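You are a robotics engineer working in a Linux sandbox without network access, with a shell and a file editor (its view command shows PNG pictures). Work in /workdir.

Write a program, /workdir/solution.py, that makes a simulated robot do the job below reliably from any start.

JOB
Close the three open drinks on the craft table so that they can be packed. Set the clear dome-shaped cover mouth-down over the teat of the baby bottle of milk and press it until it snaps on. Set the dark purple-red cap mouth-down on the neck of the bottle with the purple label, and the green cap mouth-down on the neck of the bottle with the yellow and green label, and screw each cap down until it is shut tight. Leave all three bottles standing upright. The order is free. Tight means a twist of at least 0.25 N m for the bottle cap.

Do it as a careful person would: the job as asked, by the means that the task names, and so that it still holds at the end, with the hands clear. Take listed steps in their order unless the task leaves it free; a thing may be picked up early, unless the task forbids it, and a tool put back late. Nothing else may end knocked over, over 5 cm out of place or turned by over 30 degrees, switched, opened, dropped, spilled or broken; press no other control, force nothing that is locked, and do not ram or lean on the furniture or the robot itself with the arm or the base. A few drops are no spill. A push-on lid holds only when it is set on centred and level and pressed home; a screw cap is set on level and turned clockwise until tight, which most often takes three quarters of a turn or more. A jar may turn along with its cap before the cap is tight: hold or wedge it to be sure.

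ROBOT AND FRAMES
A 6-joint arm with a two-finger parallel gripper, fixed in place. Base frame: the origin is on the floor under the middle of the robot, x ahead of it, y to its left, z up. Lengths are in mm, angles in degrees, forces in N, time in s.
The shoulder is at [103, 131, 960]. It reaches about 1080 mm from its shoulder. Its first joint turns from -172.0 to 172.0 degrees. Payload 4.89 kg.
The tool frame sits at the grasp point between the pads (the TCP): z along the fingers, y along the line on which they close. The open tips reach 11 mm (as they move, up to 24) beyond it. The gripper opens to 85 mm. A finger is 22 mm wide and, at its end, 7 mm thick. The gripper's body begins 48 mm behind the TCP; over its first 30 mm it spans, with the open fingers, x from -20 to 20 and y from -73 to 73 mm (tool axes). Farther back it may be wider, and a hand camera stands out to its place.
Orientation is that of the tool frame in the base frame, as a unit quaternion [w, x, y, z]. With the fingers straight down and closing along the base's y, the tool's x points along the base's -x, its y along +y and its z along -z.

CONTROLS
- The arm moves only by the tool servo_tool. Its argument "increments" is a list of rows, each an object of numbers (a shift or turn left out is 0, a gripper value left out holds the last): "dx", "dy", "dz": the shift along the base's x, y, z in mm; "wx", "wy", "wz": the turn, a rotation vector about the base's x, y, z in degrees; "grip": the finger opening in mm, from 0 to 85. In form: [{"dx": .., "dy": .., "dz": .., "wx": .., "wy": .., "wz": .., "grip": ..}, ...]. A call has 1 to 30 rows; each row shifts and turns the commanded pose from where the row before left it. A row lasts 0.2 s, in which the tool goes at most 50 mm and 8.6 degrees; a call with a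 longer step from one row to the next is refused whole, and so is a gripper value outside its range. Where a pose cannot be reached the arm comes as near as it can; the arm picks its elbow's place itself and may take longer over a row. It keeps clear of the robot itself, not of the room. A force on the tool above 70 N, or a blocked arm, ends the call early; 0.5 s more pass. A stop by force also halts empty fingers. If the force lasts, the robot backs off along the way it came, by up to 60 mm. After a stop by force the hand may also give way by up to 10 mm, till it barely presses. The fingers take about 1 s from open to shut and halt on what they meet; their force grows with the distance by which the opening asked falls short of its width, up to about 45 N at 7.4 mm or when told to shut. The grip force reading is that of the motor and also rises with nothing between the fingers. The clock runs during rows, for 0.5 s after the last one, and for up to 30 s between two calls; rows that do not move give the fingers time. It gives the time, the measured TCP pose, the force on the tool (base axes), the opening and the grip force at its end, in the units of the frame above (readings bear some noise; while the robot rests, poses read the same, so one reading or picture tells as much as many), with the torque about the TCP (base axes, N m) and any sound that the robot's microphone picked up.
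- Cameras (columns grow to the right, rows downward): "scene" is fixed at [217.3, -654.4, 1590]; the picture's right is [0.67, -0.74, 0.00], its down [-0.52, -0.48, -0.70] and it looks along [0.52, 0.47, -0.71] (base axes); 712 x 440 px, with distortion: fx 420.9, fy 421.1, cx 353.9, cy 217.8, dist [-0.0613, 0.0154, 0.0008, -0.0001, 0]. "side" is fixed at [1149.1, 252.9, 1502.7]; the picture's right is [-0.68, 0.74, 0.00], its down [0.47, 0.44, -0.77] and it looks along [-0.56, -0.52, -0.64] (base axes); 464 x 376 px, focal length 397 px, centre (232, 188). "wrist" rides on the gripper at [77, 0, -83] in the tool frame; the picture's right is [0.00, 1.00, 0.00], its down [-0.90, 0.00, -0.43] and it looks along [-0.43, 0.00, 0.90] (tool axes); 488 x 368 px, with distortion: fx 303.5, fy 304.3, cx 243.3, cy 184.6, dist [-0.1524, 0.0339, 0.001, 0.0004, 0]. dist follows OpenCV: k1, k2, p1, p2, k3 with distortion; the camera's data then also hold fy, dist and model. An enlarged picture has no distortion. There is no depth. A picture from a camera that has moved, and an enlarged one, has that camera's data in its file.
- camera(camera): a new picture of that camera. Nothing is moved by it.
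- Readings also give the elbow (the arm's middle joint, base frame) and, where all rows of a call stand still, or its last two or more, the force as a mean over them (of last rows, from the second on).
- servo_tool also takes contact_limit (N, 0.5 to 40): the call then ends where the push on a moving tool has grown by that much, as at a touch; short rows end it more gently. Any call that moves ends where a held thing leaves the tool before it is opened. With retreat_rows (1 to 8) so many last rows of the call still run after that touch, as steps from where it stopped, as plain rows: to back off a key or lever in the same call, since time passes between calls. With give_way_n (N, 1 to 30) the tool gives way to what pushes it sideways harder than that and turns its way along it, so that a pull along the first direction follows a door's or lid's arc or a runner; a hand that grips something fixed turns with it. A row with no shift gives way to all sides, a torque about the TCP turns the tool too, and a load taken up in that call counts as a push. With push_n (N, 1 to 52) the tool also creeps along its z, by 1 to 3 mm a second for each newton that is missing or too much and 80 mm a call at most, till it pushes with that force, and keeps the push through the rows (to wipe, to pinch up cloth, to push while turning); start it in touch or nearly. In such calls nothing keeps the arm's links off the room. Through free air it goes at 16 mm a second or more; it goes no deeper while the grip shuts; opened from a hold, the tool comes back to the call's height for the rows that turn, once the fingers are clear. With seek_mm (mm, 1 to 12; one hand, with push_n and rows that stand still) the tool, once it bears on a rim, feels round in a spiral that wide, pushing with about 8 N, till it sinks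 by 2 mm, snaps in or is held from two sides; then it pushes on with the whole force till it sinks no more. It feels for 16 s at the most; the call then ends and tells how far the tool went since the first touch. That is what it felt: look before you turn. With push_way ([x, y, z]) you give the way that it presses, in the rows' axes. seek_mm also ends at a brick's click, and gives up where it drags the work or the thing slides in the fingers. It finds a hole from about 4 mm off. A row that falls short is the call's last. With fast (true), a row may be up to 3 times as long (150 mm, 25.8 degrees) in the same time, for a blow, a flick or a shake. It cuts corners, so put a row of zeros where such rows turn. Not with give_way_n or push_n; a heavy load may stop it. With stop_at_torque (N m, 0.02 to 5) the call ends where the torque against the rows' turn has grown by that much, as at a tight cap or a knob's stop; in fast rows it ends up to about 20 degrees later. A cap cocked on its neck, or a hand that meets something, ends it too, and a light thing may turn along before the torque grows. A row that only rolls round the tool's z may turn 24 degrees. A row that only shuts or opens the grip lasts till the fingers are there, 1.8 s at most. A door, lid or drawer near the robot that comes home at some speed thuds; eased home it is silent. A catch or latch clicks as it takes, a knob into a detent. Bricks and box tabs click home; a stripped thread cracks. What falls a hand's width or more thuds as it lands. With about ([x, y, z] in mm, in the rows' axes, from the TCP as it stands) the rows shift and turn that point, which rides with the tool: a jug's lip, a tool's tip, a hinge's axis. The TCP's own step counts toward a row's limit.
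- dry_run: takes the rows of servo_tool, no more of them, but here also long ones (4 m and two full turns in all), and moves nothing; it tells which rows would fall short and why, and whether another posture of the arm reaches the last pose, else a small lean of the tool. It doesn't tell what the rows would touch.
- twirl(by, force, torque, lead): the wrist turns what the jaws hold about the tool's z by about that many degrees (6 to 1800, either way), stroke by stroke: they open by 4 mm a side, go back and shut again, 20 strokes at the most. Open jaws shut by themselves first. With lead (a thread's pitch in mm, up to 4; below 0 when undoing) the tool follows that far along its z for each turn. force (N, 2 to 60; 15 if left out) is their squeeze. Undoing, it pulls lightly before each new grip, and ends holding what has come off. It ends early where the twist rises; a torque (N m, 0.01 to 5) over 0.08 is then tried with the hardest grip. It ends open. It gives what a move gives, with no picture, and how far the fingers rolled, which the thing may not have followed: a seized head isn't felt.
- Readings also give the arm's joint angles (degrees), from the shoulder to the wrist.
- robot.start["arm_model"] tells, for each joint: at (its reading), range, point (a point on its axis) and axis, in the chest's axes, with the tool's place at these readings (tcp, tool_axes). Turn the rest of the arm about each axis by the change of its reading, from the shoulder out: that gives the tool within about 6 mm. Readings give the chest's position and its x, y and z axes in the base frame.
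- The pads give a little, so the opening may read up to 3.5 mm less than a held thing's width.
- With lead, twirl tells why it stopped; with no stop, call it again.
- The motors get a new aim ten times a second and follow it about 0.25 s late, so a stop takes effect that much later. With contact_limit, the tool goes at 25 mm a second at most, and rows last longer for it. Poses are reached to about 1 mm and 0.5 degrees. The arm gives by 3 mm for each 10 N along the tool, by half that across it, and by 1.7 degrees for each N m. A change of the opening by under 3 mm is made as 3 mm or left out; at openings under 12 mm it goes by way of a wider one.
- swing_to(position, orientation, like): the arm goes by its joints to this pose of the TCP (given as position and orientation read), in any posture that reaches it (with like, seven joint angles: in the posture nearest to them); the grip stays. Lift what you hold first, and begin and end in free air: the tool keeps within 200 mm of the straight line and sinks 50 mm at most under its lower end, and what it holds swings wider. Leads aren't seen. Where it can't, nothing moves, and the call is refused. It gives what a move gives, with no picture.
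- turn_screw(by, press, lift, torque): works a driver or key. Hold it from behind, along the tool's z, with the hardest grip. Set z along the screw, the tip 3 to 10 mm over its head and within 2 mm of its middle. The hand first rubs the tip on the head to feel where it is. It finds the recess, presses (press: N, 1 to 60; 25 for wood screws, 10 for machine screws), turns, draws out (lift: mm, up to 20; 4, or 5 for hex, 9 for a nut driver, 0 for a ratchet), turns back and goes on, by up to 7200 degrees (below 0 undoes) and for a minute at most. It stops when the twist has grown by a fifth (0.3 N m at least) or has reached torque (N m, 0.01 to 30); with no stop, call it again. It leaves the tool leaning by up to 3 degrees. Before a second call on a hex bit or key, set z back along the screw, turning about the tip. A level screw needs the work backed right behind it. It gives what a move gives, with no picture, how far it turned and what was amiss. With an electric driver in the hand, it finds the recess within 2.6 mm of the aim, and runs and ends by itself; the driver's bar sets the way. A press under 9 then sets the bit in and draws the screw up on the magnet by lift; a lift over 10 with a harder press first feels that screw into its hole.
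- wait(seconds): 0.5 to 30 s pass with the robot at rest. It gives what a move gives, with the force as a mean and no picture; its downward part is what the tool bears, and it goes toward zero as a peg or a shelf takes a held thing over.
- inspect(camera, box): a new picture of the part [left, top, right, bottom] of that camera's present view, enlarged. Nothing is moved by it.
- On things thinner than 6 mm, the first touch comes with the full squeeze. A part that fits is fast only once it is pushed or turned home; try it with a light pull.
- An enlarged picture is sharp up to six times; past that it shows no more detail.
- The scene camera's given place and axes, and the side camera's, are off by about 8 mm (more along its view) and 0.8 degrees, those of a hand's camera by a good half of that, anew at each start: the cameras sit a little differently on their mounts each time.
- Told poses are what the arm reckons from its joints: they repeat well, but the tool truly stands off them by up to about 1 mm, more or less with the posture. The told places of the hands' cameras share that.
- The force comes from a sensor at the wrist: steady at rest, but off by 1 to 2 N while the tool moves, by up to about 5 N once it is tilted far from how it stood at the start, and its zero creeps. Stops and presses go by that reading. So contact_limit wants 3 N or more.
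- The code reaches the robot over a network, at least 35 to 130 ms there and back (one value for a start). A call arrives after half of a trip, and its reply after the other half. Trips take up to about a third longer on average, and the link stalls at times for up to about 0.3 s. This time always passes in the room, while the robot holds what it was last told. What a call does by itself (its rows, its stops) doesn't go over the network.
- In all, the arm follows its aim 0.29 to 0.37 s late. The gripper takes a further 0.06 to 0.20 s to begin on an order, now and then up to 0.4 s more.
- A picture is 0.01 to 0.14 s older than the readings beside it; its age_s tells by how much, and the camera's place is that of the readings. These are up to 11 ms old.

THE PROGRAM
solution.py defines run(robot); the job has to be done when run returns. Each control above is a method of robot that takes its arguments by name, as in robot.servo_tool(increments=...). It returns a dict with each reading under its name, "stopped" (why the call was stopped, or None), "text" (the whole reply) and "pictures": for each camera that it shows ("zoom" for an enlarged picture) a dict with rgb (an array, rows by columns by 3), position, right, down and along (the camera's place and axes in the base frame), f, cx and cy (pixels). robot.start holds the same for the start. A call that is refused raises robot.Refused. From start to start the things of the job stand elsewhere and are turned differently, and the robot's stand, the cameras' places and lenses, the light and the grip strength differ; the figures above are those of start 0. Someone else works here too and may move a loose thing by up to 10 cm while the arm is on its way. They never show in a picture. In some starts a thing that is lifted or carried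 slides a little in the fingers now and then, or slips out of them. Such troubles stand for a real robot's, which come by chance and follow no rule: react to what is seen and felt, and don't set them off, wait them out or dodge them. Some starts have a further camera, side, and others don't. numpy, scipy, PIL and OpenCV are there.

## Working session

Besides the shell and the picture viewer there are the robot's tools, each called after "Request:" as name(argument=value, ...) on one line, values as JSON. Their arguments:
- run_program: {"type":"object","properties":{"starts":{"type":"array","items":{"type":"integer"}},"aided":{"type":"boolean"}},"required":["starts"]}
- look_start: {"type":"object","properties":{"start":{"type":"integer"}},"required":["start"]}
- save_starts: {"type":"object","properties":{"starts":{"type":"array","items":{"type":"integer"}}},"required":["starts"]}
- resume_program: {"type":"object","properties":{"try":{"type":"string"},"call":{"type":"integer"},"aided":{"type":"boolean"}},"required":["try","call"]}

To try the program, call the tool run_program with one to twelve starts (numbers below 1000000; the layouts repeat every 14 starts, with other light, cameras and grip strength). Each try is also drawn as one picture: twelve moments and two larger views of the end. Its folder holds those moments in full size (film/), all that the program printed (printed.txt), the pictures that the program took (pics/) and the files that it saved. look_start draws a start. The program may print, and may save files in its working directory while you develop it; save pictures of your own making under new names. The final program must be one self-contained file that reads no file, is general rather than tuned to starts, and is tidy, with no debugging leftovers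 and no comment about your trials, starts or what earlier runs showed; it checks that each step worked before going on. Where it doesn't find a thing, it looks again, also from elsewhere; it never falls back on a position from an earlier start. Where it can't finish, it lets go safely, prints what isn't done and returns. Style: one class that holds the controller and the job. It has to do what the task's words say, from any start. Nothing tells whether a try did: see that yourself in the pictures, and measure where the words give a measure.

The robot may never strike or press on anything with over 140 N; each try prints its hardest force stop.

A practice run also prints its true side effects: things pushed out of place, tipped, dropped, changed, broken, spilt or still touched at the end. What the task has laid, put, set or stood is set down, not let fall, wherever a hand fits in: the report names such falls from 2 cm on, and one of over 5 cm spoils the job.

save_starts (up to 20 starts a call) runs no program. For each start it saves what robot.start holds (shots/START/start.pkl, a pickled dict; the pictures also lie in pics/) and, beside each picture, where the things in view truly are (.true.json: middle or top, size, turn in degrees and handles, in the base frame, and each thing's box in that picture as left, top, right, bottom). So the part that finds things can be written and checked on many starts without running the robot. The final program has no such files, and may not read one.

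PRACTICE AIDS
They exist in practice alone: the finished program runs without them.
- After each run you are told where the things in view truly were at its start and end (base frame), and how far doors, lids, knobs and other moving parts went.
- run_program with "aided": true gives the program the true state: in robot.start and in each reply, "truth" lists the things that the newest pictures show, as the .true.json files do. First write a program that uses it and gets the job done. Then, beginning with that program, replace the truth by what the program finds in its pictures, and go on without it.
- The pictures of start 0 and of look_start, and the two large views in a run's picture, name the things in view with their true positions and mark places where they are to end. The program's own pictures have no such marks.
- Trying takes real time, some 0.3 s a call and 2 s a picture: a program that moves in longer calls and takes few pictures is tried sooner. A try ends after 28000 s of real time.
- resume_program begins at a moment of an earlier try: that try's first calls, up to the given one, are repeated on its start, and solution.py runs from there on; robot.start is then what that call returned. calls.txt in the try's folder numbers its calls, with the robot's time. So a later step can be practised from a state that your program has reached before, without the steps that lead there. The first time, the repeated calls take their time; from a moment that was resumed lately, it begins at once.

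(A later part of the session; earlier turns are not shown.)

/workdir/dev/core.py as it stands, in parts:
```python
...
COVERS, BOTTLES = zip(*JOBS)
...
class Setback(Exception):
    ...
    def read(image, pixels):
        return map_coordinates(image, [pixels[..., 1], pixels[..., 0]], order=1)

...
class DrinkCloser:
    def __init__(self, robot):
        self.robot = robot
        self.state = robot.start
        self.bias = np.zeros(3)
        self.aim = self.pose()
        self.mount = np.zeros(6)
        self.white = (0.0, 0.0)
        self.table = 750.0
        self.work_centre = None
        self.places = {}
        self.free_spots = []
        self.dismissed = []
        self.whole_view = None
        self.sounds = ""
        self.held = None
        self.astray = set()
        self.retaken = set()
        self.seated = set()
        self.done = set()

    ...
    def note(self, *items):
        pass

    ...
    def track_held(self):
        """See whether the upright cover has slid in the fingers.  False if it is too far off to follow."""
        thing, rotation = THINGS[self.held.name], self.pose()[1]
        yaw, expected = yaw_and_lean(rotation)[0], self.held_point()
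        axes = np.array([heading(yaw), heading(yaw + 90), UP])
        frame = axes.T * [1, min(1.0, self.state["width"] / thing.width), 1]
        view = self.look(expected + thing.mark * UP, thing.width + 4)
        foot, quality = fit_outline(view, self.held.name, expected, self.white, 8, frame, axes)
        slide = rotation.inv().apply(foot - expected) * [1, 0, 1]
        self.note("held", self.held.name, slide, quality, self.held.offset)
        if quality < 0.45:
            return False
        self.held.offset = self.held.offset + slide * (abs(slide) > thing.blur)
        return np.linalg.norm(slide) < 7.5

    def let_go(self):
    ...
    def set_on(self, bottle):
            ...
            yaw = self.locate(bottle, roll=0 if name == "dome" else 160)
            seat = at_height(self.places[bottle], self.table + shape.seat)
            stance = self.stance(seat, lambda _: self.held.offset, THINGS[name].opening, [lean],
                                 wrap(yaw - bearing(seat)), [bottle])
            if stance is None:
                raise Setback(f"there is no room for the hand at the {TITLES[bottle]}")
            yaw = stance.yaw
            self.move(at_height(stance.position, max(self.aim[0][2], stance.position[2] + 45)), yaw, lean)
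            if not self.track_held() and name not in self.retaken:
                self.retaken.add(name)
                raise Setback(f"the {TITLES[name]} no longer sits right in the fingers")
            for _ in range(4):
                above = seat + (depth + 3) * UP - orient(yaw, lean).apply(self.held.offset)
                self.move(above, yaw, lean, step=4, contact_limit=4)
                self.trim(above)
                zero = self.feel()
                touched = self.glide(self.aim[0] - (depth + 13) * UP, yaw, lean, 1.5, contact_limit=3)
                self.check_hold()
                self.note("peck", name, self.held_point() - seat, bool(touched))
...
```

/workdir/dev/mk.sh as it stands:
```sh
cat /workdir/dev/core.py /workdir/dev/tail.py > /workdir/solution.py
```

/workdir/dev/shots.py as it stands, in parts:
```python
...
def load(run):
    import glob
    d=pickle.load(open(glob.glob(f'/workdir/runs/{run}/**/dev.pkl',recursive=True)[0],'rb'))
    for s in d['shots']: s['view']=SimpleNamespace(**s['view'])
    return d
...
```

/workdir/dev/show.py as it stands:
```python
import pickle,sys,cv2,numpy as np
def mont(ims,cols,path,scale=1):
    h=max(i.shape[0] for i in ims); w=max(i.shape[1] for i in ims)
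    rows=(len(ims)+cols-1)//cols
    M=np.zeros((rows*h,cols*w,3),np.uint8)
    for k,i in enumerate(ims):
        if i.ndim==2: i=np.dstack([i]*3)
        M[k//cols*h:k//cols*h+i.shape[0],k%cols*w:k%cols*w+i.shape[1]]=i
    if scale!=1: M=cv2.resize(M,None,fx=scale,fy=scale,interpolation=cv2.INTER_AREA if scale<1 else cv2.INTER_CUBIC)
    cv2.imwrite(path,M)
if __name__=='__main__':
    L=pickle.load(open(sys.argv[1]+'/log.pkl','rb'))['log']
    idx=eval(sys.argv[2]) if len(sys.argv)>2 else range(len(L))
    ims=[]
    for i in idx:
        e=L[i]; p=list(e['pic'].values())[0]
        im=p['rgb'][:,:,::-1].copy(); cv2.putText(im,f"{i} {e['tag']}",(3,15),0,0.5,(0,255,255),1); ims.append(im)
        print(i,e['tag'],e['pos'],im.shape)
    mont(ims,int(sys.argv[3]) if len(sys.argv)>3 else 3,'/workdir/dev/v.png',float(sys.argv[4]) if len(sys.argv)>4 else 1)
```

View /workdir/runs/032_start116/film.png

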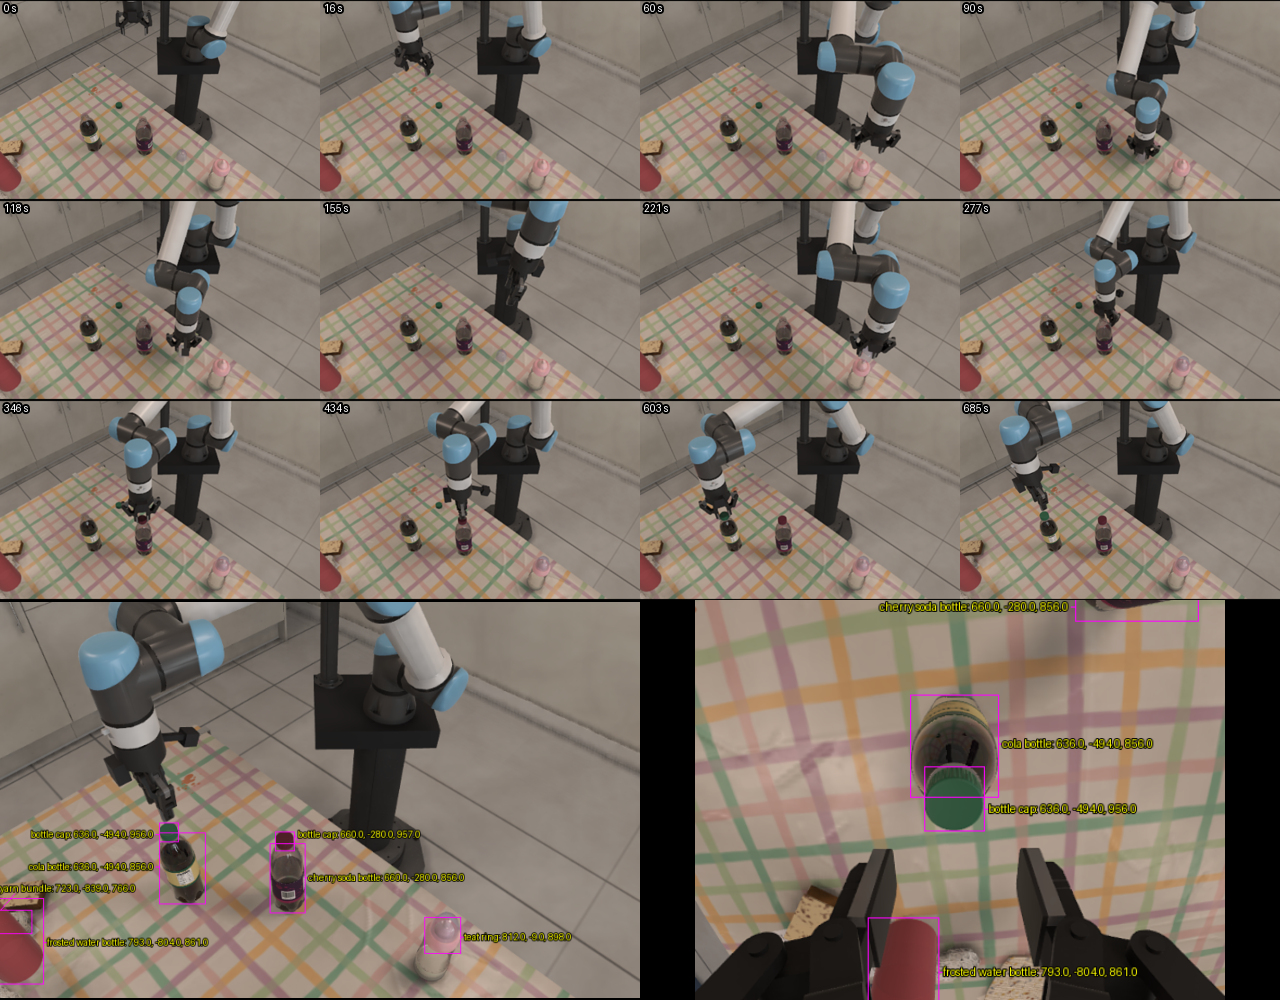

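```bash
cd /workdir; for s in 112 116; do echo == $s; grep -v " turn " runs/032_start$s/log.txt | cut -c1-220 | head -50; done; ls runs/032_start116
```

```text
== 112
[33 c24 #10] find baby [950.1, -58.76] 0.83
[33 c24 #10] find cherry [866.1, -286.76] 0.45
[33 c24 #10] find cola [686.1, -478.76] 0.42
[33 c24 #10] find dome [802.1, -162.76] 0.77
[33 c24 #10] find red [658.1, -302.76] 0.92
[33 c24 #10] find green [518.1, -442.76] 0.71
[33 c24 #10] survey [-0.65, -0.09, 0.0] [730.1, -138.76] [-0.97, -2.61, -7.57, 0.03, 0.23, 0.34] 749.92 [0.02, -0.04] {'baby': [950.0, -59.0], 'cherry': [866.0, -287.0], 'cola': [686.0, -479.0], 'dome': [802.0, -163.0], 
[57 c29 #11] measure baby [954.8, -64.27, 749.92] 1.0
[62 c33 #12] measure baby [954.76, -64.54, 749.92] 0.93
[66 c36 #13] measure cherry [855.01, -280.18, 749.92] 0.9
[68 c38 #14] measure cherry [855.09, -280.25, 749.92] 0.95
[68 c38 #14] stance dome {'position': [799.88, -161.85, 777.94], 'yaw': -22.53, 'lean': 8, 'gap': 52.2, 'merit': 10.8}
[70 c40 #15] measure dome [798.49, -162.69, 749.92] 1.0
[70 c40 #15] stance dome {'position': [796.28, -161.76, 777.94], 'yaw': -22.63, 'lean': 8, 'gap': 54.42, 'merit': 10.8}
[72 c42 #16] measure dome [798.66, -162.65, 749.92] 1.0
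[83 c46 #17] measure dome [797.94, -162.73, 749.92] 1.0
[87 c49 #18] measure dome [798.36, -162.51, 749.92] 1.0
[91 c52 #18] take dome 34.8 44.8 [1.55, -0.0, 29.45] 8.0
[99 c56 #19] measure baby [955.05, -64.52, 749.92] 1.0
[100 c58 #20] held dome [1.19, -0.0, -1.28] 0.41 [1.55, -0.0, 29.45]
Setback: the clear cover no longer sits right in the fingers.
[130 c70 #21] measure baby [954.91, -64.51, 749.92] 0.95
[146 c78 #24] find dome [806.95, -162.88] 0.69
[152 c81 #25] measure baby [954.87, -64.55, 749.92] 1.0
[156 c84 #26] measure cherry [855.16, -280.13, 749.92] 0.95
[172 c92 #30] posture dome [803.95, -162.88, 769.42] [0.0, 0.0, 1.0] 0.74 4
[172 c92 #30] stance dome {'position': [801.73, -161.96, 777.94], 'yaw': -22.48, 'lean': 8, 'gap': 50.52, 'merit': 10.8}
[178 c94 #31] measure dome [803.72, -163.36, 749.92] 1.0
[189 c98 #32] measure dome [803.56, -163.31, 749.92] 1.0
[193 c101 #33] measure dome [803.3, -163.2, 749.92] 0.99
[196 c103 #33] take dome 35.2 39.9 [1.94, -0.0, 29.29] 8.0
[204 c107 #34] measure baby [954.89, -64.67, 749.92] 0.91
[205 c109 #35] held dome [0.41, -0.0, -1.16] 0.59 [1.94, -0.0, 29.29]
[221 c119 #35] peck dome [-0.35, -0.06, -0.5] True
[223 c120 #35] EVENT snap None [953.0, -64.0, 925.3] 41.2
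[223 c120 #35] press 12 [953.0, -64.0, 925.3] [-1.0, 0.2, 10.3] snap
[234 c128 #36] measure cherry [855.35, -280.01, 749.92] 0.96
[236 c130 #37] measure cherry [855.22, -280.0, 749.92] 0.96
[239 c132 #38] measure cola [692.59, -490.91, 749.92] 0.95
[240 c134 #39] measure cola [692.27, -490.86, 749.92] 0.97
[240 c134 #39] stance red {'position': [658.1, -302.76, 777.1], 'yaw': -38.38, 'lean': 0, 'gap': 52.8, 'merit': 14.0}
[243 c136 #40] measure red [657.24, -304.32, 749.92] 0.92
[255 c141 #41] measure red [657.23, -304.36, 749.92] 1.0
[260 c144 #42] measure red [657.06, -304.45, 749.92] 0.99
[267 c150 #42] take red 31.2 44.8 [0.28, -0.0, 27.08] 0.0
[276 c153 #43] measure cherry [855.03, -279.95, 749.92] 0.89
[278 c155 #44] held red [0.2, 0.0, -0.21] 1.0 [0.28, -0.0, 27.08]
[293 c165 #44] peck red [0.01, -0.22, -0.2] True
[300 c171 #45] regrip [854.3, -280.01, 952.42] 1.0
[303 c173 #46] regrip [854.14, -280.23, 952.05] 1.0
== 116
[33 c23 #10] find baby [810.43, -13.13] 0.56
[33 c23 #10] find cherry [654.43, -285.13] 0.59
[33 c23 #10] find cola [630.43, -493.13] 0.61
[33 c23 #10] find dome [694.43, -129.13] 0.86
[33 c23 #10] find red [550.43, -273.13] 0.84
[33 c23 #10] find green [410.43, -409.13] 0.94
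[33 c23 #10] survey [-0.18, -0.89, 0.0] [478.43, -457.13] [0.11, -1.44, -0.03, -0.07, 0.43, 0.39] 750.17 [0.07, -0.08] {'baby': [810.0, -13.0], 'cherry': [654.0, -285.0], 'cola': [630.0, -493.0], 'dome': [694.0, -129.0],
[56 c28 #11] measure baby [811.82, -9.42, 750.17] 0.99
[62 c32 #12] measure baby [811.63, -9.68, 750.17] 0.91
[67 c35 #13] measure cherry [657.6, -279.54, 750.17] 0.98
[67 c35 #13] stance dome {'position': [694.43, -129.13, 776.86], 'yaw': -23.45, 'lean': 0, 'gap': 47.95, 'merit': 14.0}
[70 c37 #14] measure dome [692.84, -128.48, 750.17] 1.0
[82 c42 #15] measure dome [692.68, -128.37, 750.17] 1.0
[87 c45 #16] measure dome [692.83, -128.12, 750.17] 0.94
[92 c47 #16] take dome 36.0 32.2 [-0.61, -0.0, 26.13] 0.0
[100 c51 #17] measure baby [811.48, -9.78, 750.17] 0.85
[101 c53 #18] held dome [13.0, -0.0, -16.89] 0.52 [-0.61, -0.0, 26.13]
Setback: the clear cover no longer sits right in the fingers.
[138 c65 #19] measure baby [811.92, -9.71, 750.17] 0.85
[155 c73 #22] find dome [696.52, -126.62] 0.85
[162 c76 #23] measure baby [811.71, -9.72, 750.17] 0.79
[166 c79 #24] measure cherry [657.29, -279.56, 750.17] 0.98
[184 c88 #28] posture dome [693.52, -129.62, 769.67] [0.0, 0.0, 1.0] 0.74 4
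[184 c88 #28] stance dome {'position': [693.52, -129.62, 776.86], 'yaw': -23.52, 'lean': 0, 'gap': 47.31, 'merit': 14.0}
[191 c90 #29] measure dome [693.63, -129.9, 750.17] 1.0
[204 c95 #30] measure dome [693.75, -129.92, 750.17] 1.0
[209 c98 #31] measure dome [693.52, -129.9, 750.17] 0.93
[213 c101 #31] take dome 38.9 30.9 [-0.3, -0.0, 27.13] 0.0
[221 c105 #32] measure baby [811.96, -9.61, 750.17] 0.91
[223 c107 #33] held dome [0.52, -0.0, -0.63] 0.99 [-0.3, -0.0, 27.13]
[239 c117 #33] peck dome [-0.33, 0.18, -0.6] True
[242 c118 #33] EVENT snap None [811.9, -8.8, 923.4] 44.4
[242 c118 #33] press 12 [811.9, -8.8, 923.4] [-2.3, 0.4, 11.5] snap
[256 c127 #34] measure cherry [657.64, -279.79, 750.17] 0.99
[258 c129 #35] measure cherry [657.65, -279.71, 750.17] 0.99
[260 c131 #36] measure cola [635.47, -495.36, 750.17] 0.97
[260 c131 #36] stance red {'position': [550.43, -273.13, 777.35], 'yaw': -42.92, 'lean': 0, 'gap': 25.0, 'merit': 14.0}
[263 c133 #37] measure red [551.16, -269.92, 750.17] 0.89
[263 c133 #37] stance red {'position': [551.16, -269.92, 777.35], 'yaw': -42.62, 'lean': 0, 'gap': 23.15, 'merit': 14.0}
[265 c135 #38] measure red [551.22, -270.07, 750.17] 0.88
[278 c140 #39] measure red [551.57, -270.07, 750.17] 1.0
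[283 c143 #40] measure red [551.44, -269.94, 750.17] 1.0
[286 c145 #40] take red 31.2 35.8 [0.17, 0.0, 26.83] 0.0
[295 c148 #41] measure cherry [657.5, -279.63, 750.17] 0.92
[297 c150 #42] held red [0.06, -0.0, -0.28] 1.0 [0.17, 0.0, 26.83]
[314 c160 #42] peck red [0.58, -0.89, -0.1] True
[321 c166 #43] regrip [659.08, -281.87, 953.04] 1.0
[324 c168 #44] regrip [658.83, -281.62, 952.4] 1.0
[339 c179 #44] take red 31.2 35.8 [0.94, 0.0, 27.4] 0.0
[376 c197 #45] regrip [659.25, -282.27, 950.28] 1.0
calls.log
calls.txt
dev.pkl
film
film.png
log.txt
pics
printed.txt
solution.py
```

```bash
cd /workdir && cat dev/shots.py; python - <<'E'
import pickle,cv2,numpy as np
ims=[]
for s,i in ((112,20),(112,35),(116,18),(116,33)):
    d=pickle.load(open(f'runs/032_start{s}/dev.pkl','rb'))
    im=d['shots'][i]['view']['rgb']
    ims.append(cv2.resize(im,(640,480)))
cv2.imwrite('dev/v.png',np.vstack([np.hstack(ims[:2]),np.hstack(ims[2:])])[...,::-1])
E
```

```text
import sys,pickle,numpy as np,cv2
from types import SimpleNamespace
sys.path.insert(0,'/workdir/dev')
from show import mont
def load(run):
    import glob
    d=pickle.load(open(glob.glob(f'/workdir/runs/{run}/**/dev.pkl',recursive=True)[0],'rb'))
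    for s in d['shots']: s['view']=SimpleNamespace(**s['view'])
    return d
if __name__=='__main__':
    d=load(sys.argv[1]); idx=[int(x) for x in sys.argv[2].split(',')]
    ims=[]
    for i in idx:
        im=cv2.resize(d["shots"][i]["view"].rgb[:,:,::-1].copy(),(488,368)).copy()
        cv2.putText(im,str(i),(5,20),0,0.7,(255,255,0),2); ims.append(im)
    mont(ims,min(len(ims),3),'/workdir/dev/v.png',float(sys.argv[3]) if len(sys.argv)>3 else 1)
```

View /workdir/dev/v.png

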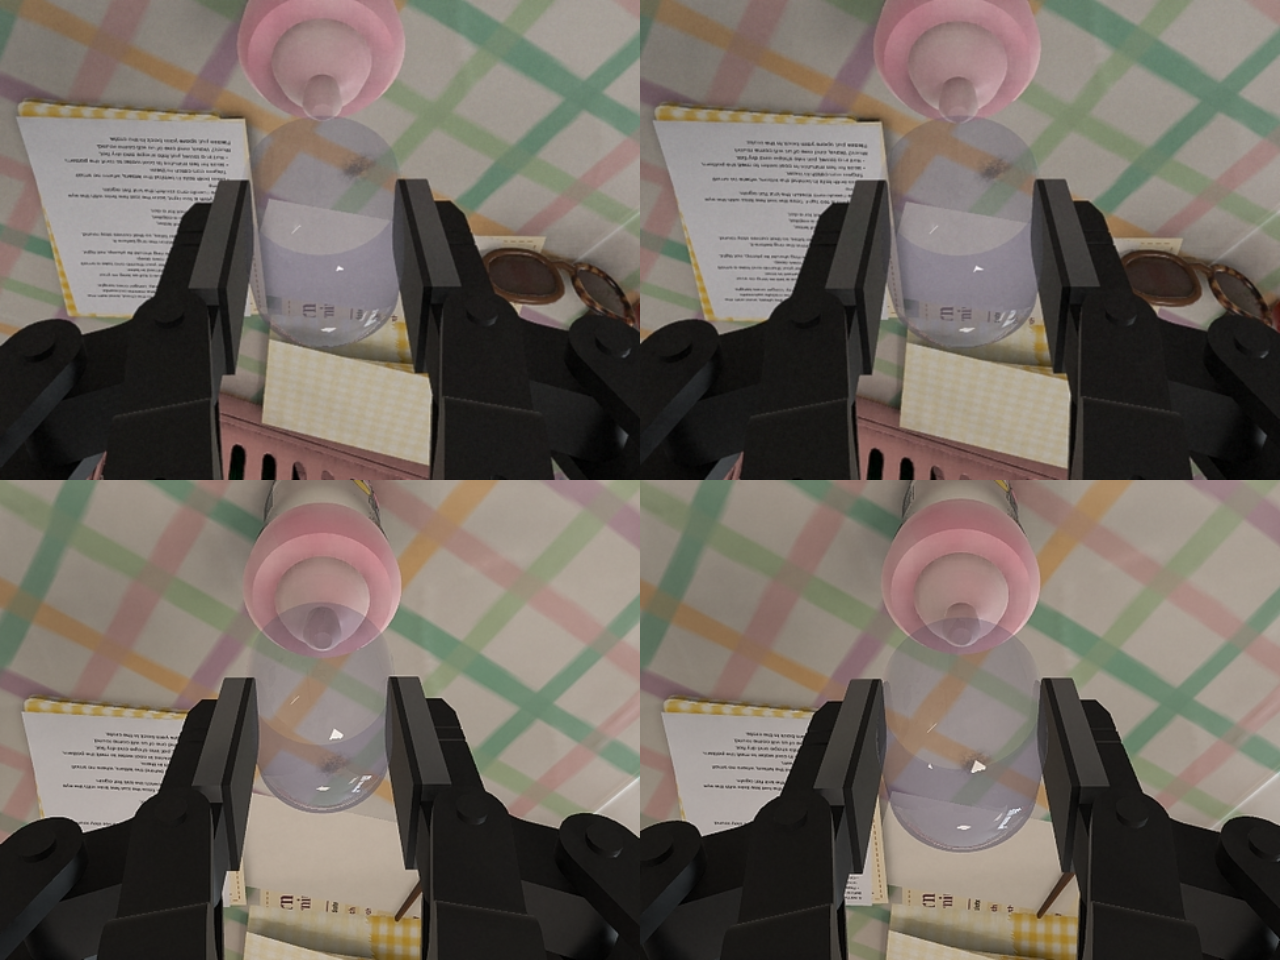

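```bash
cd /workdir && python - <<'E'
p='dev/core.py'; s=open(p).read()
s=s.replace('''        if quality < 0.45:
            return False
        self.held.offset = self.held.offset + slide * (abs(slide) > thing.blur)
        return np.linalg.norm(slide) < 7.5
''','''        slight = np.linalg.norm(slide) < 7.5
        if quality < (0.45 if slight else 0.75):
            return False
        self.held.offset = self.held.offset + slide * (abs(slide) > thing.blur)
        return slight
''')
s=s.replace('''            if not self.track_held() and name not in self.retaken:
                self.retaken.add(name)
''','''            if not self.track_held() and self.retakes[name] < 2:
                self.retakes[name] += 1
''')
s=s.replace("        self.retaken = set()\n","        self.retakes = dict.fromkeys(COVERS, 0)\n")
open(p,'w').write(s)
E
cat > dev/e9.py <<'E'


_rng=np.random.default_rng(int(1000*abs(np.sum(0.123))))
class Dev(Dev):
    def fake(s,name,why):
        a=s.rng.uniform(0,6.283); d=s.rng.uniform(25,100)
        s.places[name]=s.places[name]+d*np.array([np.cos(a),np.sin(a)])
        s.note('FAKE',why,name,d,s.places[name])
    def survey(s):
        super().survey()
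        s.rng=np.random.default_rng(int(abs(s.mount).sum()*1e4)); s.faked=set()
    def close(s,name,bottle):
        if name not in s.faked:
            s.fake(name,'before pick')
            if s.rng.random()<0.5: s.fake(bottle,'before look')
        s.first=name not in s.faked
        s.faked.add(name)
        super().close(name,bottle)
    def set_on(s,bottle):
        if s.first: s.fake(bottle,'in carry')
        super().set_on(bottle)
E
cat dev/core.py dev/tail.py dev/e9.py > solution.py; grep -n retake dev/core.py
```

```text
476:        self.retakes = dict.fromkeys(COVERS, 0)
986:            if not self.track_held() and self.retakes[name] < 2:
987:                self.retakes[name] += 1
```

Request:
run_program(starts=[124,125,126,127,128,129,130,131])

```text
start 124: the program ran to its end; ended at 846 s after 490 calls; force stops 0; side effects: none; picture: runs/033_start124/film.png
truly, at the start (base frame, mm): teat ring middle [719.0, -377.0, 898.0], turned -21.0 degrees; cherry soda bottle middle [651.0, -245.0, 856.0], turned 101.0 degrees; cola bottle middle [355.0, -681.0, 856.0], turned -116.0 degrees; bottle cap middle [587.0, -304.0, 758.0], turned -45.0 degrees; baby bottle middle [719.0, -377.0, 817.0], turned -21.0 degrees; teat cover middle [728.0, -162.0, 769.0], turned -45.0 degrees
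truly, at the end (base frame, mm): teat ring middle [719.0, -377.0, 898.0], turned -21.0 degrees; cherry soda bottle middle [654.0, -240.0, 856.0], turned 43.0 degrees; cola bottle middle [355.0, -681.0, 856.0], turned -169.0 degrees; bottle cap middle [355.0, -681.0, 956.0], turned 100.0 degrees
truly, parts that move: speckled pencil box lid turns from 0 (shut) to 115 (open) degrees: -0 at the start, -0 to -0 on the way, -0 at the end
The purple-red cap is tight: 0.34 N m.
The green cap is tight: 0.30 N m.
RESULT ['dome', 'green', 'red'] 845.4

start 125: the program ran to its end; ended at 907 s after 523 calls; force stops 0; side effects: none; picture: runs/033_start125/film.png
truly, at the start (base frame, mm): teat ring middle [718.0, -134.0, 898.0], turned 143.0 degrees; cherry soda bottle middle [691.0, -374.0, 856.0], turned -72.0 degrees; cola bottle middle [456.0, -628.0, 856.0], turned -73.0 degrees; bottle cap middle [481.0, -339.0, 758.0], turned -45.0 degrees
truly, at the end (base frame, mm): teat ring middle [719.0, -134.0, 898.0], turned 143.0 degrees; cherry soda bottle middle [689.0, -375.0, 856.0], turned -176.0 degrees; cola bottle middle [456.0, -627.0, 856.0], turned -118.0 degrees; bottle cap middle [456.0, -627.0, 956.0], turned 103.0 degrees; bottle cap middle [689.0, -375.0, 957.0], turned 58.0 degrees; speckled pencil box lid middle [721.0, -793.0, 773.0], turned to -0.0 degrees (shut 0.0, open 115.0); speckled pencil box middle [723.0, -793.0, 761.0], turned -83.0 degrees; flip-spout lid middle [865.0, -722.0, 971.0], turned -23.0 degrees; flip spout middle [862.0, -753.0, 1002.0], turned to 108.0 degrees (shut 0.0, open 108.0)
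truly, parts that move: flip spout turns from 0 (shut) to 108 (open) degrees: 108 at the start, 108 to 108 on the way, 108 at the end; speckled pencil box lid turns from 0 (shut) to 115 (open) degrees: -0 at the start, -0 to -0 on the way, -0 at the end
The purple-red cap is tight: 0.38 N m.
The green cap is tight: 0.37 N m.
RESULT ['dome', 'green', 'red'] 906.4

start 126: the program ran to its end; ended at 1210 s after 667 calls; force stops 0; side effects: none; picture: runs/033_start126/film.png
truly, at the start (base frame, mm): teat ring middle [955.0, -64.0, 898.0], turned -115.0 degrees; cherry soda bottle middle [856.0, -280.0, 856.0], turned 19.0 degrees; cola bottle middle [693.0, -490.0, 856.0], turned 36.0 degrees; bottle cap middle [658.0, -304.0, 758.0], turned -45.0 degrees
truly, at the end (base frame, mm): teat ring middle [955.0, -64.0, 898.0], turned -115.0 degrees; cherry soda bottle middle [855.0, -280.0, 856.0], turned -44.0 degrees; cola bottle middle [692.0, -491.0, 856.0], turned -4.0 degrees; bottle cap middle [692.0, -491.0, 956.0], turned 129.0 degrees; bottle cap middle [855.0, -280.0, 957.0], turned 73.0 degrees; teat cover middle [807.0, -165.0, 769.0], turned -45.0 degrees; frosted water bottle middle [899.0, -839.0, 861.0], turned -23.0 degrees
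truly, parts that move: sunglasses right arm turns from 0 (shut) to 76 (open) degrees: -0 at the start, -0 to -0 on the way, -0 at the end; speckled pencil box lid turns from 0 (shut) to 115 (open) degrees: -0 at the start, -0 to -0 on the way, -0 at the end
Setback: the baby bottle is not to be found.
Setback: the baby bottle is not to be found.
Setback: the purple-red cap slipped out of the fingers.
The purple-red cap is tight: 0.34 N m.
The green cap is tight: 0.36 N m.
Setback: the baby bottle is not to be found.
Setback: the baby bottle is not to be found.
Setback: the baby bottle is not to be found.
Not done: the clear cover is not fast on the baby bottle.
RESULT ['green', 'red'] 1210.3

start 127: the program ran to its end; ended at 626 s after 363 calls; force stops 0; side effects: none; picture: runs/033_start127/film.png
truly, at the start (base frame, mm): teat ring middle [816.0, -34.0, 898.0], turned -170.0 degrees; cherry soda bottle middle [517.0, -378.0, 856.0], turned -128.0 degrees; cola bottle middle [668.0, -334.0, 856.0], turned -146.0 degrees
truly, at the end (base frame, mm): teat ring middle [816.0, -33.0, 898.0], turned -170.0 degrees; cherry soda bottle middle [517.0, -378.0, 856.0], turned -128.0 degrees; cola bottle middle [668.0, -336.0, 856.0], turned 131.0 degrees; bottle cap middle [668.0, -336.0, 956.0], turned 133.0 degrees; bottle cap middle [587.0, -304.0, 758.0], turned -45.0 degrees; teat cover middle [816.0, -33.0, 916.0], turned 85.0 degrees; baby bottle middle [816.0, -33.0, 817.0], turned -170.0 degrees
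truly, parts that move: sunglasses right arm turns from 0 (shut) to 76 (open) degrees: -0 at the start, -0 to -0 on the way, -0 at the end
Setback: there is no room for the hand at the purple-red cap.
Setback: there is no room for the hand at the purple-red cap.
Setback: there is no room for the hand at the purple-red cap.
The green cap is tight: 0.34 N m.
Setback: there is no room for the hand at the purple-red cap.
Setback: there is no room for the hand at the purple-red cap.
Setback: there is no room for the hand at the purple-red cap.
Not done: the purple-red cap is not fast on the bottle with the purple label.
RESULT ['dome', 'green'] 626.1

start 128: the program ran to its end; ended at 641 s after 360 calls; force stops 0; side effects: none; picture: runs/033_start128/film.png
truly, at the start (base frame, mm): teat ring middle [836.0, -236.0, 898.0], turned -66.0 degrees; cherry soda bottle middle [605.0, -424.0, 856.0], turned 133.0 degrees; cola bottle middle [375.0, -420.0, 856.0], turned -139.0 degrees; teat cover middle [764.0, -127.0, 769.0], turned -45.0 degrees; bottle cap middle [622.0, -269.0, 758.0], turned -45.0 degrees; baby bottle middle [836.0, -236.0, 817.0], turned -66.0 degrees
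truly, at the end (base frame, mm): teat ring middle [836.0, -236.0, 898.0], turned -66.0 degrees; cherry soda bottle middle [602.0, -423.0, 856.0], turned 65.0 degrees; cola bottle middle [375.0, -420.0, 856.0], turned -139.0 degrees; bottle cap middle [602.0, -423.0, 957.0], turned 92.0 degrees; bottle cap middle [481.0, -410.0, 758.0], turned -45.0 degrees; teat cover middle [836.0, -236.0, 916.0], turned -49.0 degrees; baby bottle middle [836.0, -236.0, 817.0], turned -66.0 degrees
                           ~~~~^^^^^^^^^^^^
  File "solution.py", line 1319, in close
    s.fake(name,'before pick')
    ~~~~~~^^^^^^^^^^^^^^^^^^^^
  File "solution.py", line 1312, in fake
    s.places[name]=s.places[name]+d*np.array([np.cos(a),np.sin(a)])
                   ~~~~~~~~^^^^^^
KeyError: 'green'

RESULT ['dome', 'red'] 641.3

start 129: the program ran to its end; ended at 733 s after 429 calls; force stops 0; side effects: none; picture: runs/033_start129/film.png
truly, at the start (base frame, mm): teat ring middle [709.0, -232.0, 898.0], turned -161.0 degrees; cherry soda bottle middle [668.0, -150.0, 856.0], turned -48.0 degrees; cola bottle middle [719.0, -432.0, 856.0], turned -45.0 degrees
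truly, at the end (base frame, mm): teat ring middle [710.0, -232.0, 898.0], turned -161.0 degrees; cherry soda bottle middle [666.0, -149.0, 856.0], turned -105.0 degrees; cola bottle middle [718.0, -431.0, 856.0], turned -92.0 degrees; bottle cap middle [718.0, -431.0, 956.0], turned 131.0 degrees; teat cover middle [710.0, -232.0, 916.0], turned 134.0 degrees; bottle cap middle [666.0, -149.0, 957.0], turned 126.0 degrees; baby bottle middle [710.0, -232.0, 817.0], turned -161.0 degrees; flip-spout lid middle [830.0, -757.0, 971.0], turned -23.0 degrees; flip spout middle [827.0, -788.0, 1002.0], turned to 108.0 degrees (shut 0.0, open 108.0); frosted water bottle middle [828.0, -768.0, 861.0], turned -23.0 degrees
truly, parts that move: flip spout turns from 0 (shut) to 108 (open) degrees: 108 at the start, 108 to 108 on the way, 108 at the end; speckled pencil box lid turns from 0 (shut) to 115 (open) degrees: -0 at the start, -0 to -0 on the way, -0 at the end
The purple-red cap is tight: 0.36 N m.
The green cap is tight: 0.37 N m.
RESULT ['dome', 'green', 'red'] 733.1

start 130: the program ran to its end; ended at 550 s after 325 calls; force stops 0; side effects: none; picture: runs/033_start130/film.png
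truly, at the start (base frame, mm): teat ring middle [812.0, -8.0, 898.0], turned 161.0 degrees; cherry soda bottle middle [658.0, -278.0, 856.0], turned 10.0 degrees; cola bottle middle [636.0, -494.0, 856.0], turned -96.0 degrees; bottle cap middle [410.0, -410.0, 758.0], turned -45.0 degrees; bottle cap middle [552.0, -268.0, 758.0], turned -45.0 degrees
truly, at the end (base frame, mm): teat ring middle [812.0, -8.0, 898.0], turned 161.0 degrees; cherry soda bottle middle [658.0, -278.0, 856.0], turned 10.0 degrees; cola bottle middle [634.0, -491.0, 856.0], turned -145.0 degrees; bottle cap middle [634.0, -491.0, 956.0], turned 128.0 degrees; flip-spout lid middle [795.0, -793.0, 971.0], turned -23.0 degrees; bottle cap middle [552.0, -268.0, 758.0], turned -45.0 degrees; flip spout middle [791.0, -824.0, 1002.0], turned to 108.0 degrees (shut 0.0, open 108.0); frosted water bottle middle [793.0, -804.0, 861.0], turned -23.0 degrees
truly, parts that move: sunglasses right arm turns from 0 (shut) to 76 (open) degrees: -0 at the start, -0 to -0 on the way, -0 at the end; flip spout turns from 0 (shut) to 108 (open) degrees: 108 at the start, 108 to 108 on the way, 108 at the end; speckled pencil box lid turns from 0 (shut) to 115 (open) degrees: -0 at the start, -0 to -0 on the way, -0 at the end
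Setback: there is no room for the hand at the purple-red cap.
Setback: there is no room for the hand at the purple-red cap.
Setback: there is no room for the hand at the purple-red cap.
The green cap is tight: 0.36 N m.
Setback: there is no room for the hand at the purple-red cap.
Setback: there is no room for the hand at the purple-red cap.
Setback: there is no room for the hand at the purple-red cap.
Not done: the purple-red cap is not fast on the bottle with the purple label.
RESULT ['dome', 'green'] 550.3

start 131: the program ran to its end; ended at 1249 s after 663 calls; force stops 0; side effects: none; picture: runs/033_start131/film.png
truly, at the start (base frame, mm): teat ring middle [759.0, -14.0, 898.0], turned -174.0 degrees; cherry soda bottle middle [697.0, -144.0, 856.0], turned -4.0 degrees; cola bottle middle [806.0, -418.0, 856.0], turned -62.0 degrees
truly, at the end (base frame, mm): teat ring middle [760.0, -14.0, 898.0], turned -174.0 degrees; cherry soda bottle middle [695.0, -144.0, 856.0], turned -60.0 degrees; cola bottle middle [804.0, -417.0, 856.0], turned -86.0 degrees; bottle cap middle [804.0, -417.0, 956.0], turned 26.0 degrees; bottle cap middle [695.0, -144.0, 957.0], turned 19.0 degrees; flip-spout lid middle [901.0, -757.0, 971.0], turned -23.0 degrees; flip spout middle [897.0, -788.0, 1002.0], turned to 108.0 degrees (shut 0.0, open 108.0); teat cover middle [760.0, -14.0, 916.0], turned 85.0 degrees; frosted water bottle middle [899.0, -768.0, 861.0], turned -23.0 degrees
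truly, parts that move: flip spout turns from 0 (shut) to 108 (open) degrees: 108 at the start, 108 to 108 on the way, 108 at the end; speckled pencil box lid turns from 0 (shut) to 115 (open) degrees: -0 at the start, -0 to -0 on the way, -0 at the end
Setback: the purple-red cap no longer sits right in the fingers.
The purple-red cap is tight: 0.33 N m.
Setback: the arm does not reach the pose it needs.
Setback: the green cap slipped out of the fingers.
The green cap is tight: 0.34 N m.
RESULT ['dome', 'green', 'red'] 1248.7
```

```bash
cd /workdir && for s in 126 127 130; do echo == $s; grep -v " turn \| regrip\| top " runs/033_start$s/log.txt | cut -c1-170 | head -52; done; echo == 128; head -8 runs/033_start128/log.txt | cut -c1-200
```

```text
== 126
[32 c23 #10] find baby [944.94, -55.92] 0.58
[32 c23 #10] find cherry [860.94, -279.92] 0.38
[32 c23 #10] find cola [684.94, -479.92] 0.46
[32 c23 #10] find dome [804.94, -163.92] 0.46
[32 c23 #10] find red [656.94, -303.92] 0.95
[32 c23 #10] find green [516.94, -443.92] 0.67
[32 c23 #10] survey [0.28, -0.54, 0.0] [512.94, -39.92] [-3.62, -1.93, -10.95, -0.09, -0.05, 0.01] 749.76 [-0.02, -0.0] {'baby': [945.0, -56.0], 'cherry': [861.0, -280.0]
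[32 c23 #10] FAKE before pick dome 32.23 [836.83, -168.63]
[53 c28 #11] measure baby [955.98, -64.09, 749.76] 0.99
[58 c32 #12] measure baby [955.96, -64.27, 749.76] 0.93
[64 c36 #13] measure baby [956.0, -64.2, 749.76] 0.89
[68 c39 #14] measure cherry [856.25, -279.75, 749.76] 0.92
[68 c39 #14] stance dome {'position': [834.6, -167.73, 777.77], 'yaw': -21.95, 'lean': 8, 'gap': 21.51, 'merit': 10.8}
[70 c41 #15] measure dome [836.83, -168.63, 749.76] 0.0
[85 c48 #18] find dome [804.83, -160.63] 0.26
[91 c51 #19] measure baby [955.98, -64.24, 749.76] 0.89
[95 c54 #20] measure cherry [856.23, -280.02, 749.76] 0.96
[111 c62 #24] posture dome [799.83, -162.63, 769.26] [0.0, 0.0, 1.0] 0.74 4
[111 c62 #24] stance dome {'position': [797.61, -161.7, 777.77], 'yaw': -22.59, 'lean': 8, 'gap': 54.42, 'merit': 10.8}
[118 c64 #25] measure dome [799.42, -162.97, 749.76] 1.0
[132 c70 #26] measure dome [799.77, -162.65, 749.76] 1.0
[137 c73 #27] measure dome [799.49, -162.3, 749.76] 0.99
[144 c79 #27] take dome 36.0 32.7 [1.51, -0.0, 28.02] 8.0
[148 c80 #27] FAKE in carry baby 58.93 [1003.44, -99.17]
[152 c83 #28] measure baby [989.99, -106.1, 749.76] 0.17
Setback: the arm does not reach the pose it needs.
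[212 c113 #36] find baby [536.94, -611.92] 0.26
[220 c116 #37] measure baby [528.41, -601.72, 749.76] 0.16
[234 c123 #40] find baby [752.94, -459.92] 0.23
[267 c141 #48] find baby [536.94, -611.92] 0.23
Setback: the baby bottle is not to be found.
[299 c161 #56] find baby [536.94, -611.92] 0.23
Setback: the baby bottle is not to be found.
[299 c161 #56] FAKE before pick red 79.22 [579.73, -286.22]
[299 c161 #56] FAKE before look cherry 92.29 [779.98, -228.03]
[306 c165 #57] measure cherry [783.12, -237.77, 749.76] 0.41
[319 c171 #60] find cherry [847.98, -272.03] 0.33
[322 c173 #61] measure cherry [856.31, -280.03, 749.76] 0.79
[326 c175 #62] measure cherry [856.23, -279.86, 749.76] 0.96
[330 c178 #63] measure cola [694.01, -490.99, 749.76] 0.92
[332 c180 #64] measure cola [694.05, -490.87, 749.76] 0.96
[332 c180 #64] stance red {'position': [579.73, -286.22, 776.94], 'yaw': -41.89, 'lean': 0, 'gap': 52.8, 'merit': 14.0}
[335 c182 #65] measure red [579.73, -286.22, 749.76] 0.0
[348 c188 #68] find red [659.73, -306.22] 0.89
[353 c191 #69] measure cherry [856.21, -279.89, 749.76] 0.96
[356 c193 #70] measure cola [693.97, -490.74, 749.76] 1.0
[372 c201 #74] posture red [658.73, -304.22, 758.16] [0.0, 0.0, 1.0] 0.77 4
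[372 c201 #74] stance red {'position': [658.73, -304.22, 776.94], 'yaw': -38.45, 'lean': 0, 'gap': 52.8, 'merit': 14.0}
[378 c203 #75] measure red [658.31, -304.37, 749.76] 0.92
[389 c207 #76] measure red [658.32, -304.24, 749.76] 1.0
[394 c210 #77] measure red [658.71, -304.22, 749.76] 0.99
[399 c214 #77] take red 31.1 34.8 [0.1, 0.0, 28.24] 0.0
== 127
[34 c24 #10] find baby [817.47, -32.67] 0.76
[34 c24 #10] find cherry [517.47, -372.67] 0.6
[34 c24 #10] find cola [661.47, -332.67] 0.57
[34 c24 #10] find dome [733.47, -160.67] 0.88
[34 c24 #10] find red [585.47, -304.67] 0.93
[34 c24 #10] find green [445.47, -444.67] 0.8
[34 c24 #10] survey [0.04, 0.43, 0.0] [805.47, -44.67] [1.96, -7.18, 0.21, 0.4, 0.13, 0.3] 750.9 [0.02, -0.09] {'baby': [817.0, -33.0], 'cherry': [517.0, -373.0], 'cola':
[34 c24 #10] FAKE before pick dome 36.08 [764.13, -179.7]
[34 c24 #10] FAKE before look baby 33.89 [806.07, -0.75]
[62 c29 #11] measure baby [823.71, -9.22, 750.9] 0.12
[76 c36 #14] find baby [822.07, -32.75] 0.75
[80 c39 #15] measure baby [816.64, -33.05, 750.9] 0.87
[89 c43 #16] measure baby [816.28, -33.27, 750.9] 0.96
[94 c46 #17] measure cola [668.58, -333.99, 750.9] 0.98
[94 c46 #17] stance dome {'position': [764.13, -179.7, 777.59], 'yaw': -24.94, 'lean': 0, 'gap': 42.95, 'merit': 14.0}
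[96 c48 #18] measure dome [764.13, -179.7, 750.9] 0.0
[109 c54 #21] find dome [732.13, -159.7] 0.83
[116 c57 #22] measure baby [816.43, -33.5, 750.9] 0.97
[120 c60 #23] measure cola [668.45, -334.24, 750.9] 1.0
[136 c68 #27] posture dome [729.13, -162.7, 770.4] [0.0, 0.0, 1.0] 0.7 4
[136 c68 #27] stance dome {'position': [729.13, -162.7, 777.59], 'yaw': -24.89, 'lean': 0, 'gap': 51.14, 'merit': 14.0}
[143 c70 #28] measure dome [728.76, -162.1, 750.9] 1.0
[154 c74 #29] measure dome [728.39, -162.11, 750.9] 1.0
[158 c77 #30] measure dome [728.15, -162.2, 750.9] 1.0
[162 c79 #30] take dome 36.0 35.5 [1.51, 0.0, 25.69] 0.0
[167 c81 #30] FAKE in carry baby 91.96 [862.81, -112.91]
[171 c84 #31] measure baby [846.99, -118.8, 750.9] 0.17
[185 c91 #34] find baby [818.81, -32.91] 0.66
[190 c94 #35] measure baby [816.59, -33.16, 750.9] 0.87
[191 c96 #36] held dome [-0.69, 0.0, -0.64] 0.73 [1.51, 0.0, 25.69]
[207 c106 #36] peck dome [0.03, 0.72, -0.29] True
[209 c107 #36] EVENT snap None [816.5, -32.2, 922.1] 41.5
[209 c107 #36] press 12 [816.5, -32.2, 922.1] [-2.2, 0.3, 11.3] snap
[216 c111 #36] FAKE before pick red 52.66 [623.99, -340.59]
[216 c111 #36] FAKE before look cherry 75.14 [443.85, -387.68]
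[224 c115 #37] measure cherry [427.76, -374.47, 750.9] 0.23
[237 c121 #40] find cherry [507.85, -383.68] 0.43
[239 c123 #41] measure cherry [517.37, -378.01, 750.9] 0.89
[244 c125 #42] measure cherry [516.82, -378.05, 750.9] 0.94
[246 c127 #43] measure cola [668.45, -334.3, 750.9] 0.99
[246 c127 #43] stance red None
[246 c127 #43] turn_over None
Setback: there is no room for the hand at the purple-red cap.
[251 c131 #44] measure cherry [517.23, -377.91, 750.9] 0.94
[253 c133 #45] measure cherry [517.22, -377.88, 750.9] 0.94
[255 c135 #46] measure cola [668.49, -334.03, 750.9] 1.0
[255 c135 #46] stance red None
[255 c135 #46] turn_over None
Setback: there is no room for the hand at the purple-red cap.
[260 c139 #47] measure cherry [517.16, -378.04, 750.9] 0.95
[262 c141 #48] measure cherry [517.15, -378.05, 750.9] 0.95
[264 c143 #49] measure cola [668.32, -334.18, 750.9] 1.0
== 130
[32 c24 #10] find baby [807.55, -18.53] 0.62
[32 c24 #10] find cherry [651.55, -286.53] 0.62
[32 c24 #10] find cola [631.55, -494.53] 0.63
[32 c24 #10] find dome [695.55, -126.53] 0.93
[32 c24 #10] find red [551.55, -270.53] 0.9
[32 c24 #10] find green [411.55, -410.53] 0.95
[32 c24 #10] survey [-0.45, 0.48, 0.0] [527.55, -406.53] [-2.16, -0.49, 4.51, -0.08, -0.04, -0.22] 749.67 [0.06, -0.05] {'baby': [808.0, -19.0], 'cherry': [652.0, -287.0]
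[32 c24 #10] FAKE before pick dome 79.78 [648.07, -190.65]
[57 c29 #11] measure baby [811.43, -8.16, 749.67] 0.93
[62 c33 #12] measure baby [811.33, -8.3, 749.67] 0.99
[67 c36 #13] measure cherry [657.08, -278.62, 749.67] 0.97
[67 c36 #13] stance dome {'position': [648.07, -190.65, 776.36], 'yaw': -40.48, 'lean': 0, 'gap': 11.79, 'merit': 11.69}
[69 c38 #14] measure dome [649.99, -177.42, 749.67] 0.16
[82 c44 #17] find dome [696.07, -126.65] 0.9
[88 c47 #18] measure baby [811.39, -8.35, 749.67] 0.91
[93 c50 #19] measure cherry [657.17, -278.39, 749.67] 0.97
[111 c60 #23] posture dome [692.07, -127.65, 769.17] [0.0, 0.0, 1.0] 0.74 4
[111 c60 #23] stance dome {'position': [692.07, -127.65, 776.36], 'yaw': -23.41, 'lean': 0, 'gap': 47.69, 'merit': 14.0}
[120 c63 #24] measure dome [692.34, -127.06, 749.67] 0.98
[131 c67 #25] measure dome [692.23, -126.95, 749.67] 0.98
[135 c70 #26] measure dome [692.2, -126.91, 749.67] 0.98
[141 c74 #26] take dome 36.4 34.2 [0.55, 0.0, 25.33] 0.0
[146 c76 #26] FAKE in carry baby 26.87 [807.17, 18.18]
[150 c79 #27] measure baby [793.89, 7.4, 749.67] 0.17
[164 c86 #30] find baby [811.17, -5.82] 0.61
[169 c89 #31] measure baby [812.03, -7.73, 749.67] 0.97
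[170 c91 #32] held dome [0.82, -0.0, -0.95] 0.71 [0.55, 0.0, 25.33]
[186 c101 #32] peck dome [0.05, -0.29, -0.6] True
[188 c102 #32] EVENT snap None [812.6, -8.0, 921.1] 42.0
[188 c102 #32] press 12 [812.6, -8.0, 921.1] [-1.5, 0.5, 11.3] snap
[195 c106 #32] FAKE before pick red 87.52 [638.86, -264.5]
[195 c106 #32] FAKE before look cherry 72.58 [588.99, -253.52]
[202 c110 #33] measure cherry [588.04, -240.02, 749.67] 0.41
[217 c117 #36] find cherry [648.99, -277.52] 0.43
[219 c119 #37] measure cherry [657.67, -278.26, 749.67] 0.84
[224 c121 #38] measure cherry [657.32, -278.43, 749.67] 0.97
[226 c123 #39] measure cola [635.14, -494.16, 749.67] 0.95
[226 c123 #39] stance red None
[226 c123 #39] turn_over None
Setback: there is no room for the hand at the purple-red cap.
[232 c127 #40] measure cherry [657.04, -278.49, 749.67] 0.96
[234 c129 #41] measure cherry [657.02, -278.47, 749.67] 0.96
[236 c131 #42] measure cola [635.24, -494.12, 749.67] 0.97
[236 c131 #42] stance red None
[236 c131 #42] turn_over None
Setback: there is no room for the hand at the purple-red cap.
[242 c135 #43] measure cherry [656.95, -278.53, 749.67] 0.96
[244 c137 #44] measure cherry [657.05, -278.51, 749.67] 0.98
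[246 c139 #45] measure cola [635.43, -494.2, 749.67] 0.97
[246 c139 #45] stance red None
[246 c139 #45] turn_over None
Setback: there is no room for the hand at the purple-red cap.
== 128
[31 c23 #10] find baby [833.51, -227.53] 0.65
[31 c23 #10] find cherry [601.51, -419.53] 0.61
[31 c23 #10] find cola [481.51, -403.53] 0.31
[31 c23 #10] find dome [765.51, -123.53] 0.93
[31 c23 #10] find red [621.51, -267.53] 0.96
[31 c23 #10] find green [353.51, -463.53] 0.03
[31 c23 #10] survey [-0.58, 0.47, 0.0] [773.51, -115.53] [-3.03, -3.55, 5.78, -0.21, -0.06, 0.18] 749.49 [0.06, -0.07] {'baby': [834.0, -228.0], 'cherry': [602.0, -420.0], 'cola': [482.0, -404.0], 'do
[31 c23 #10] FAKE before pick dome 74.96 [753.69, -197.55]
```

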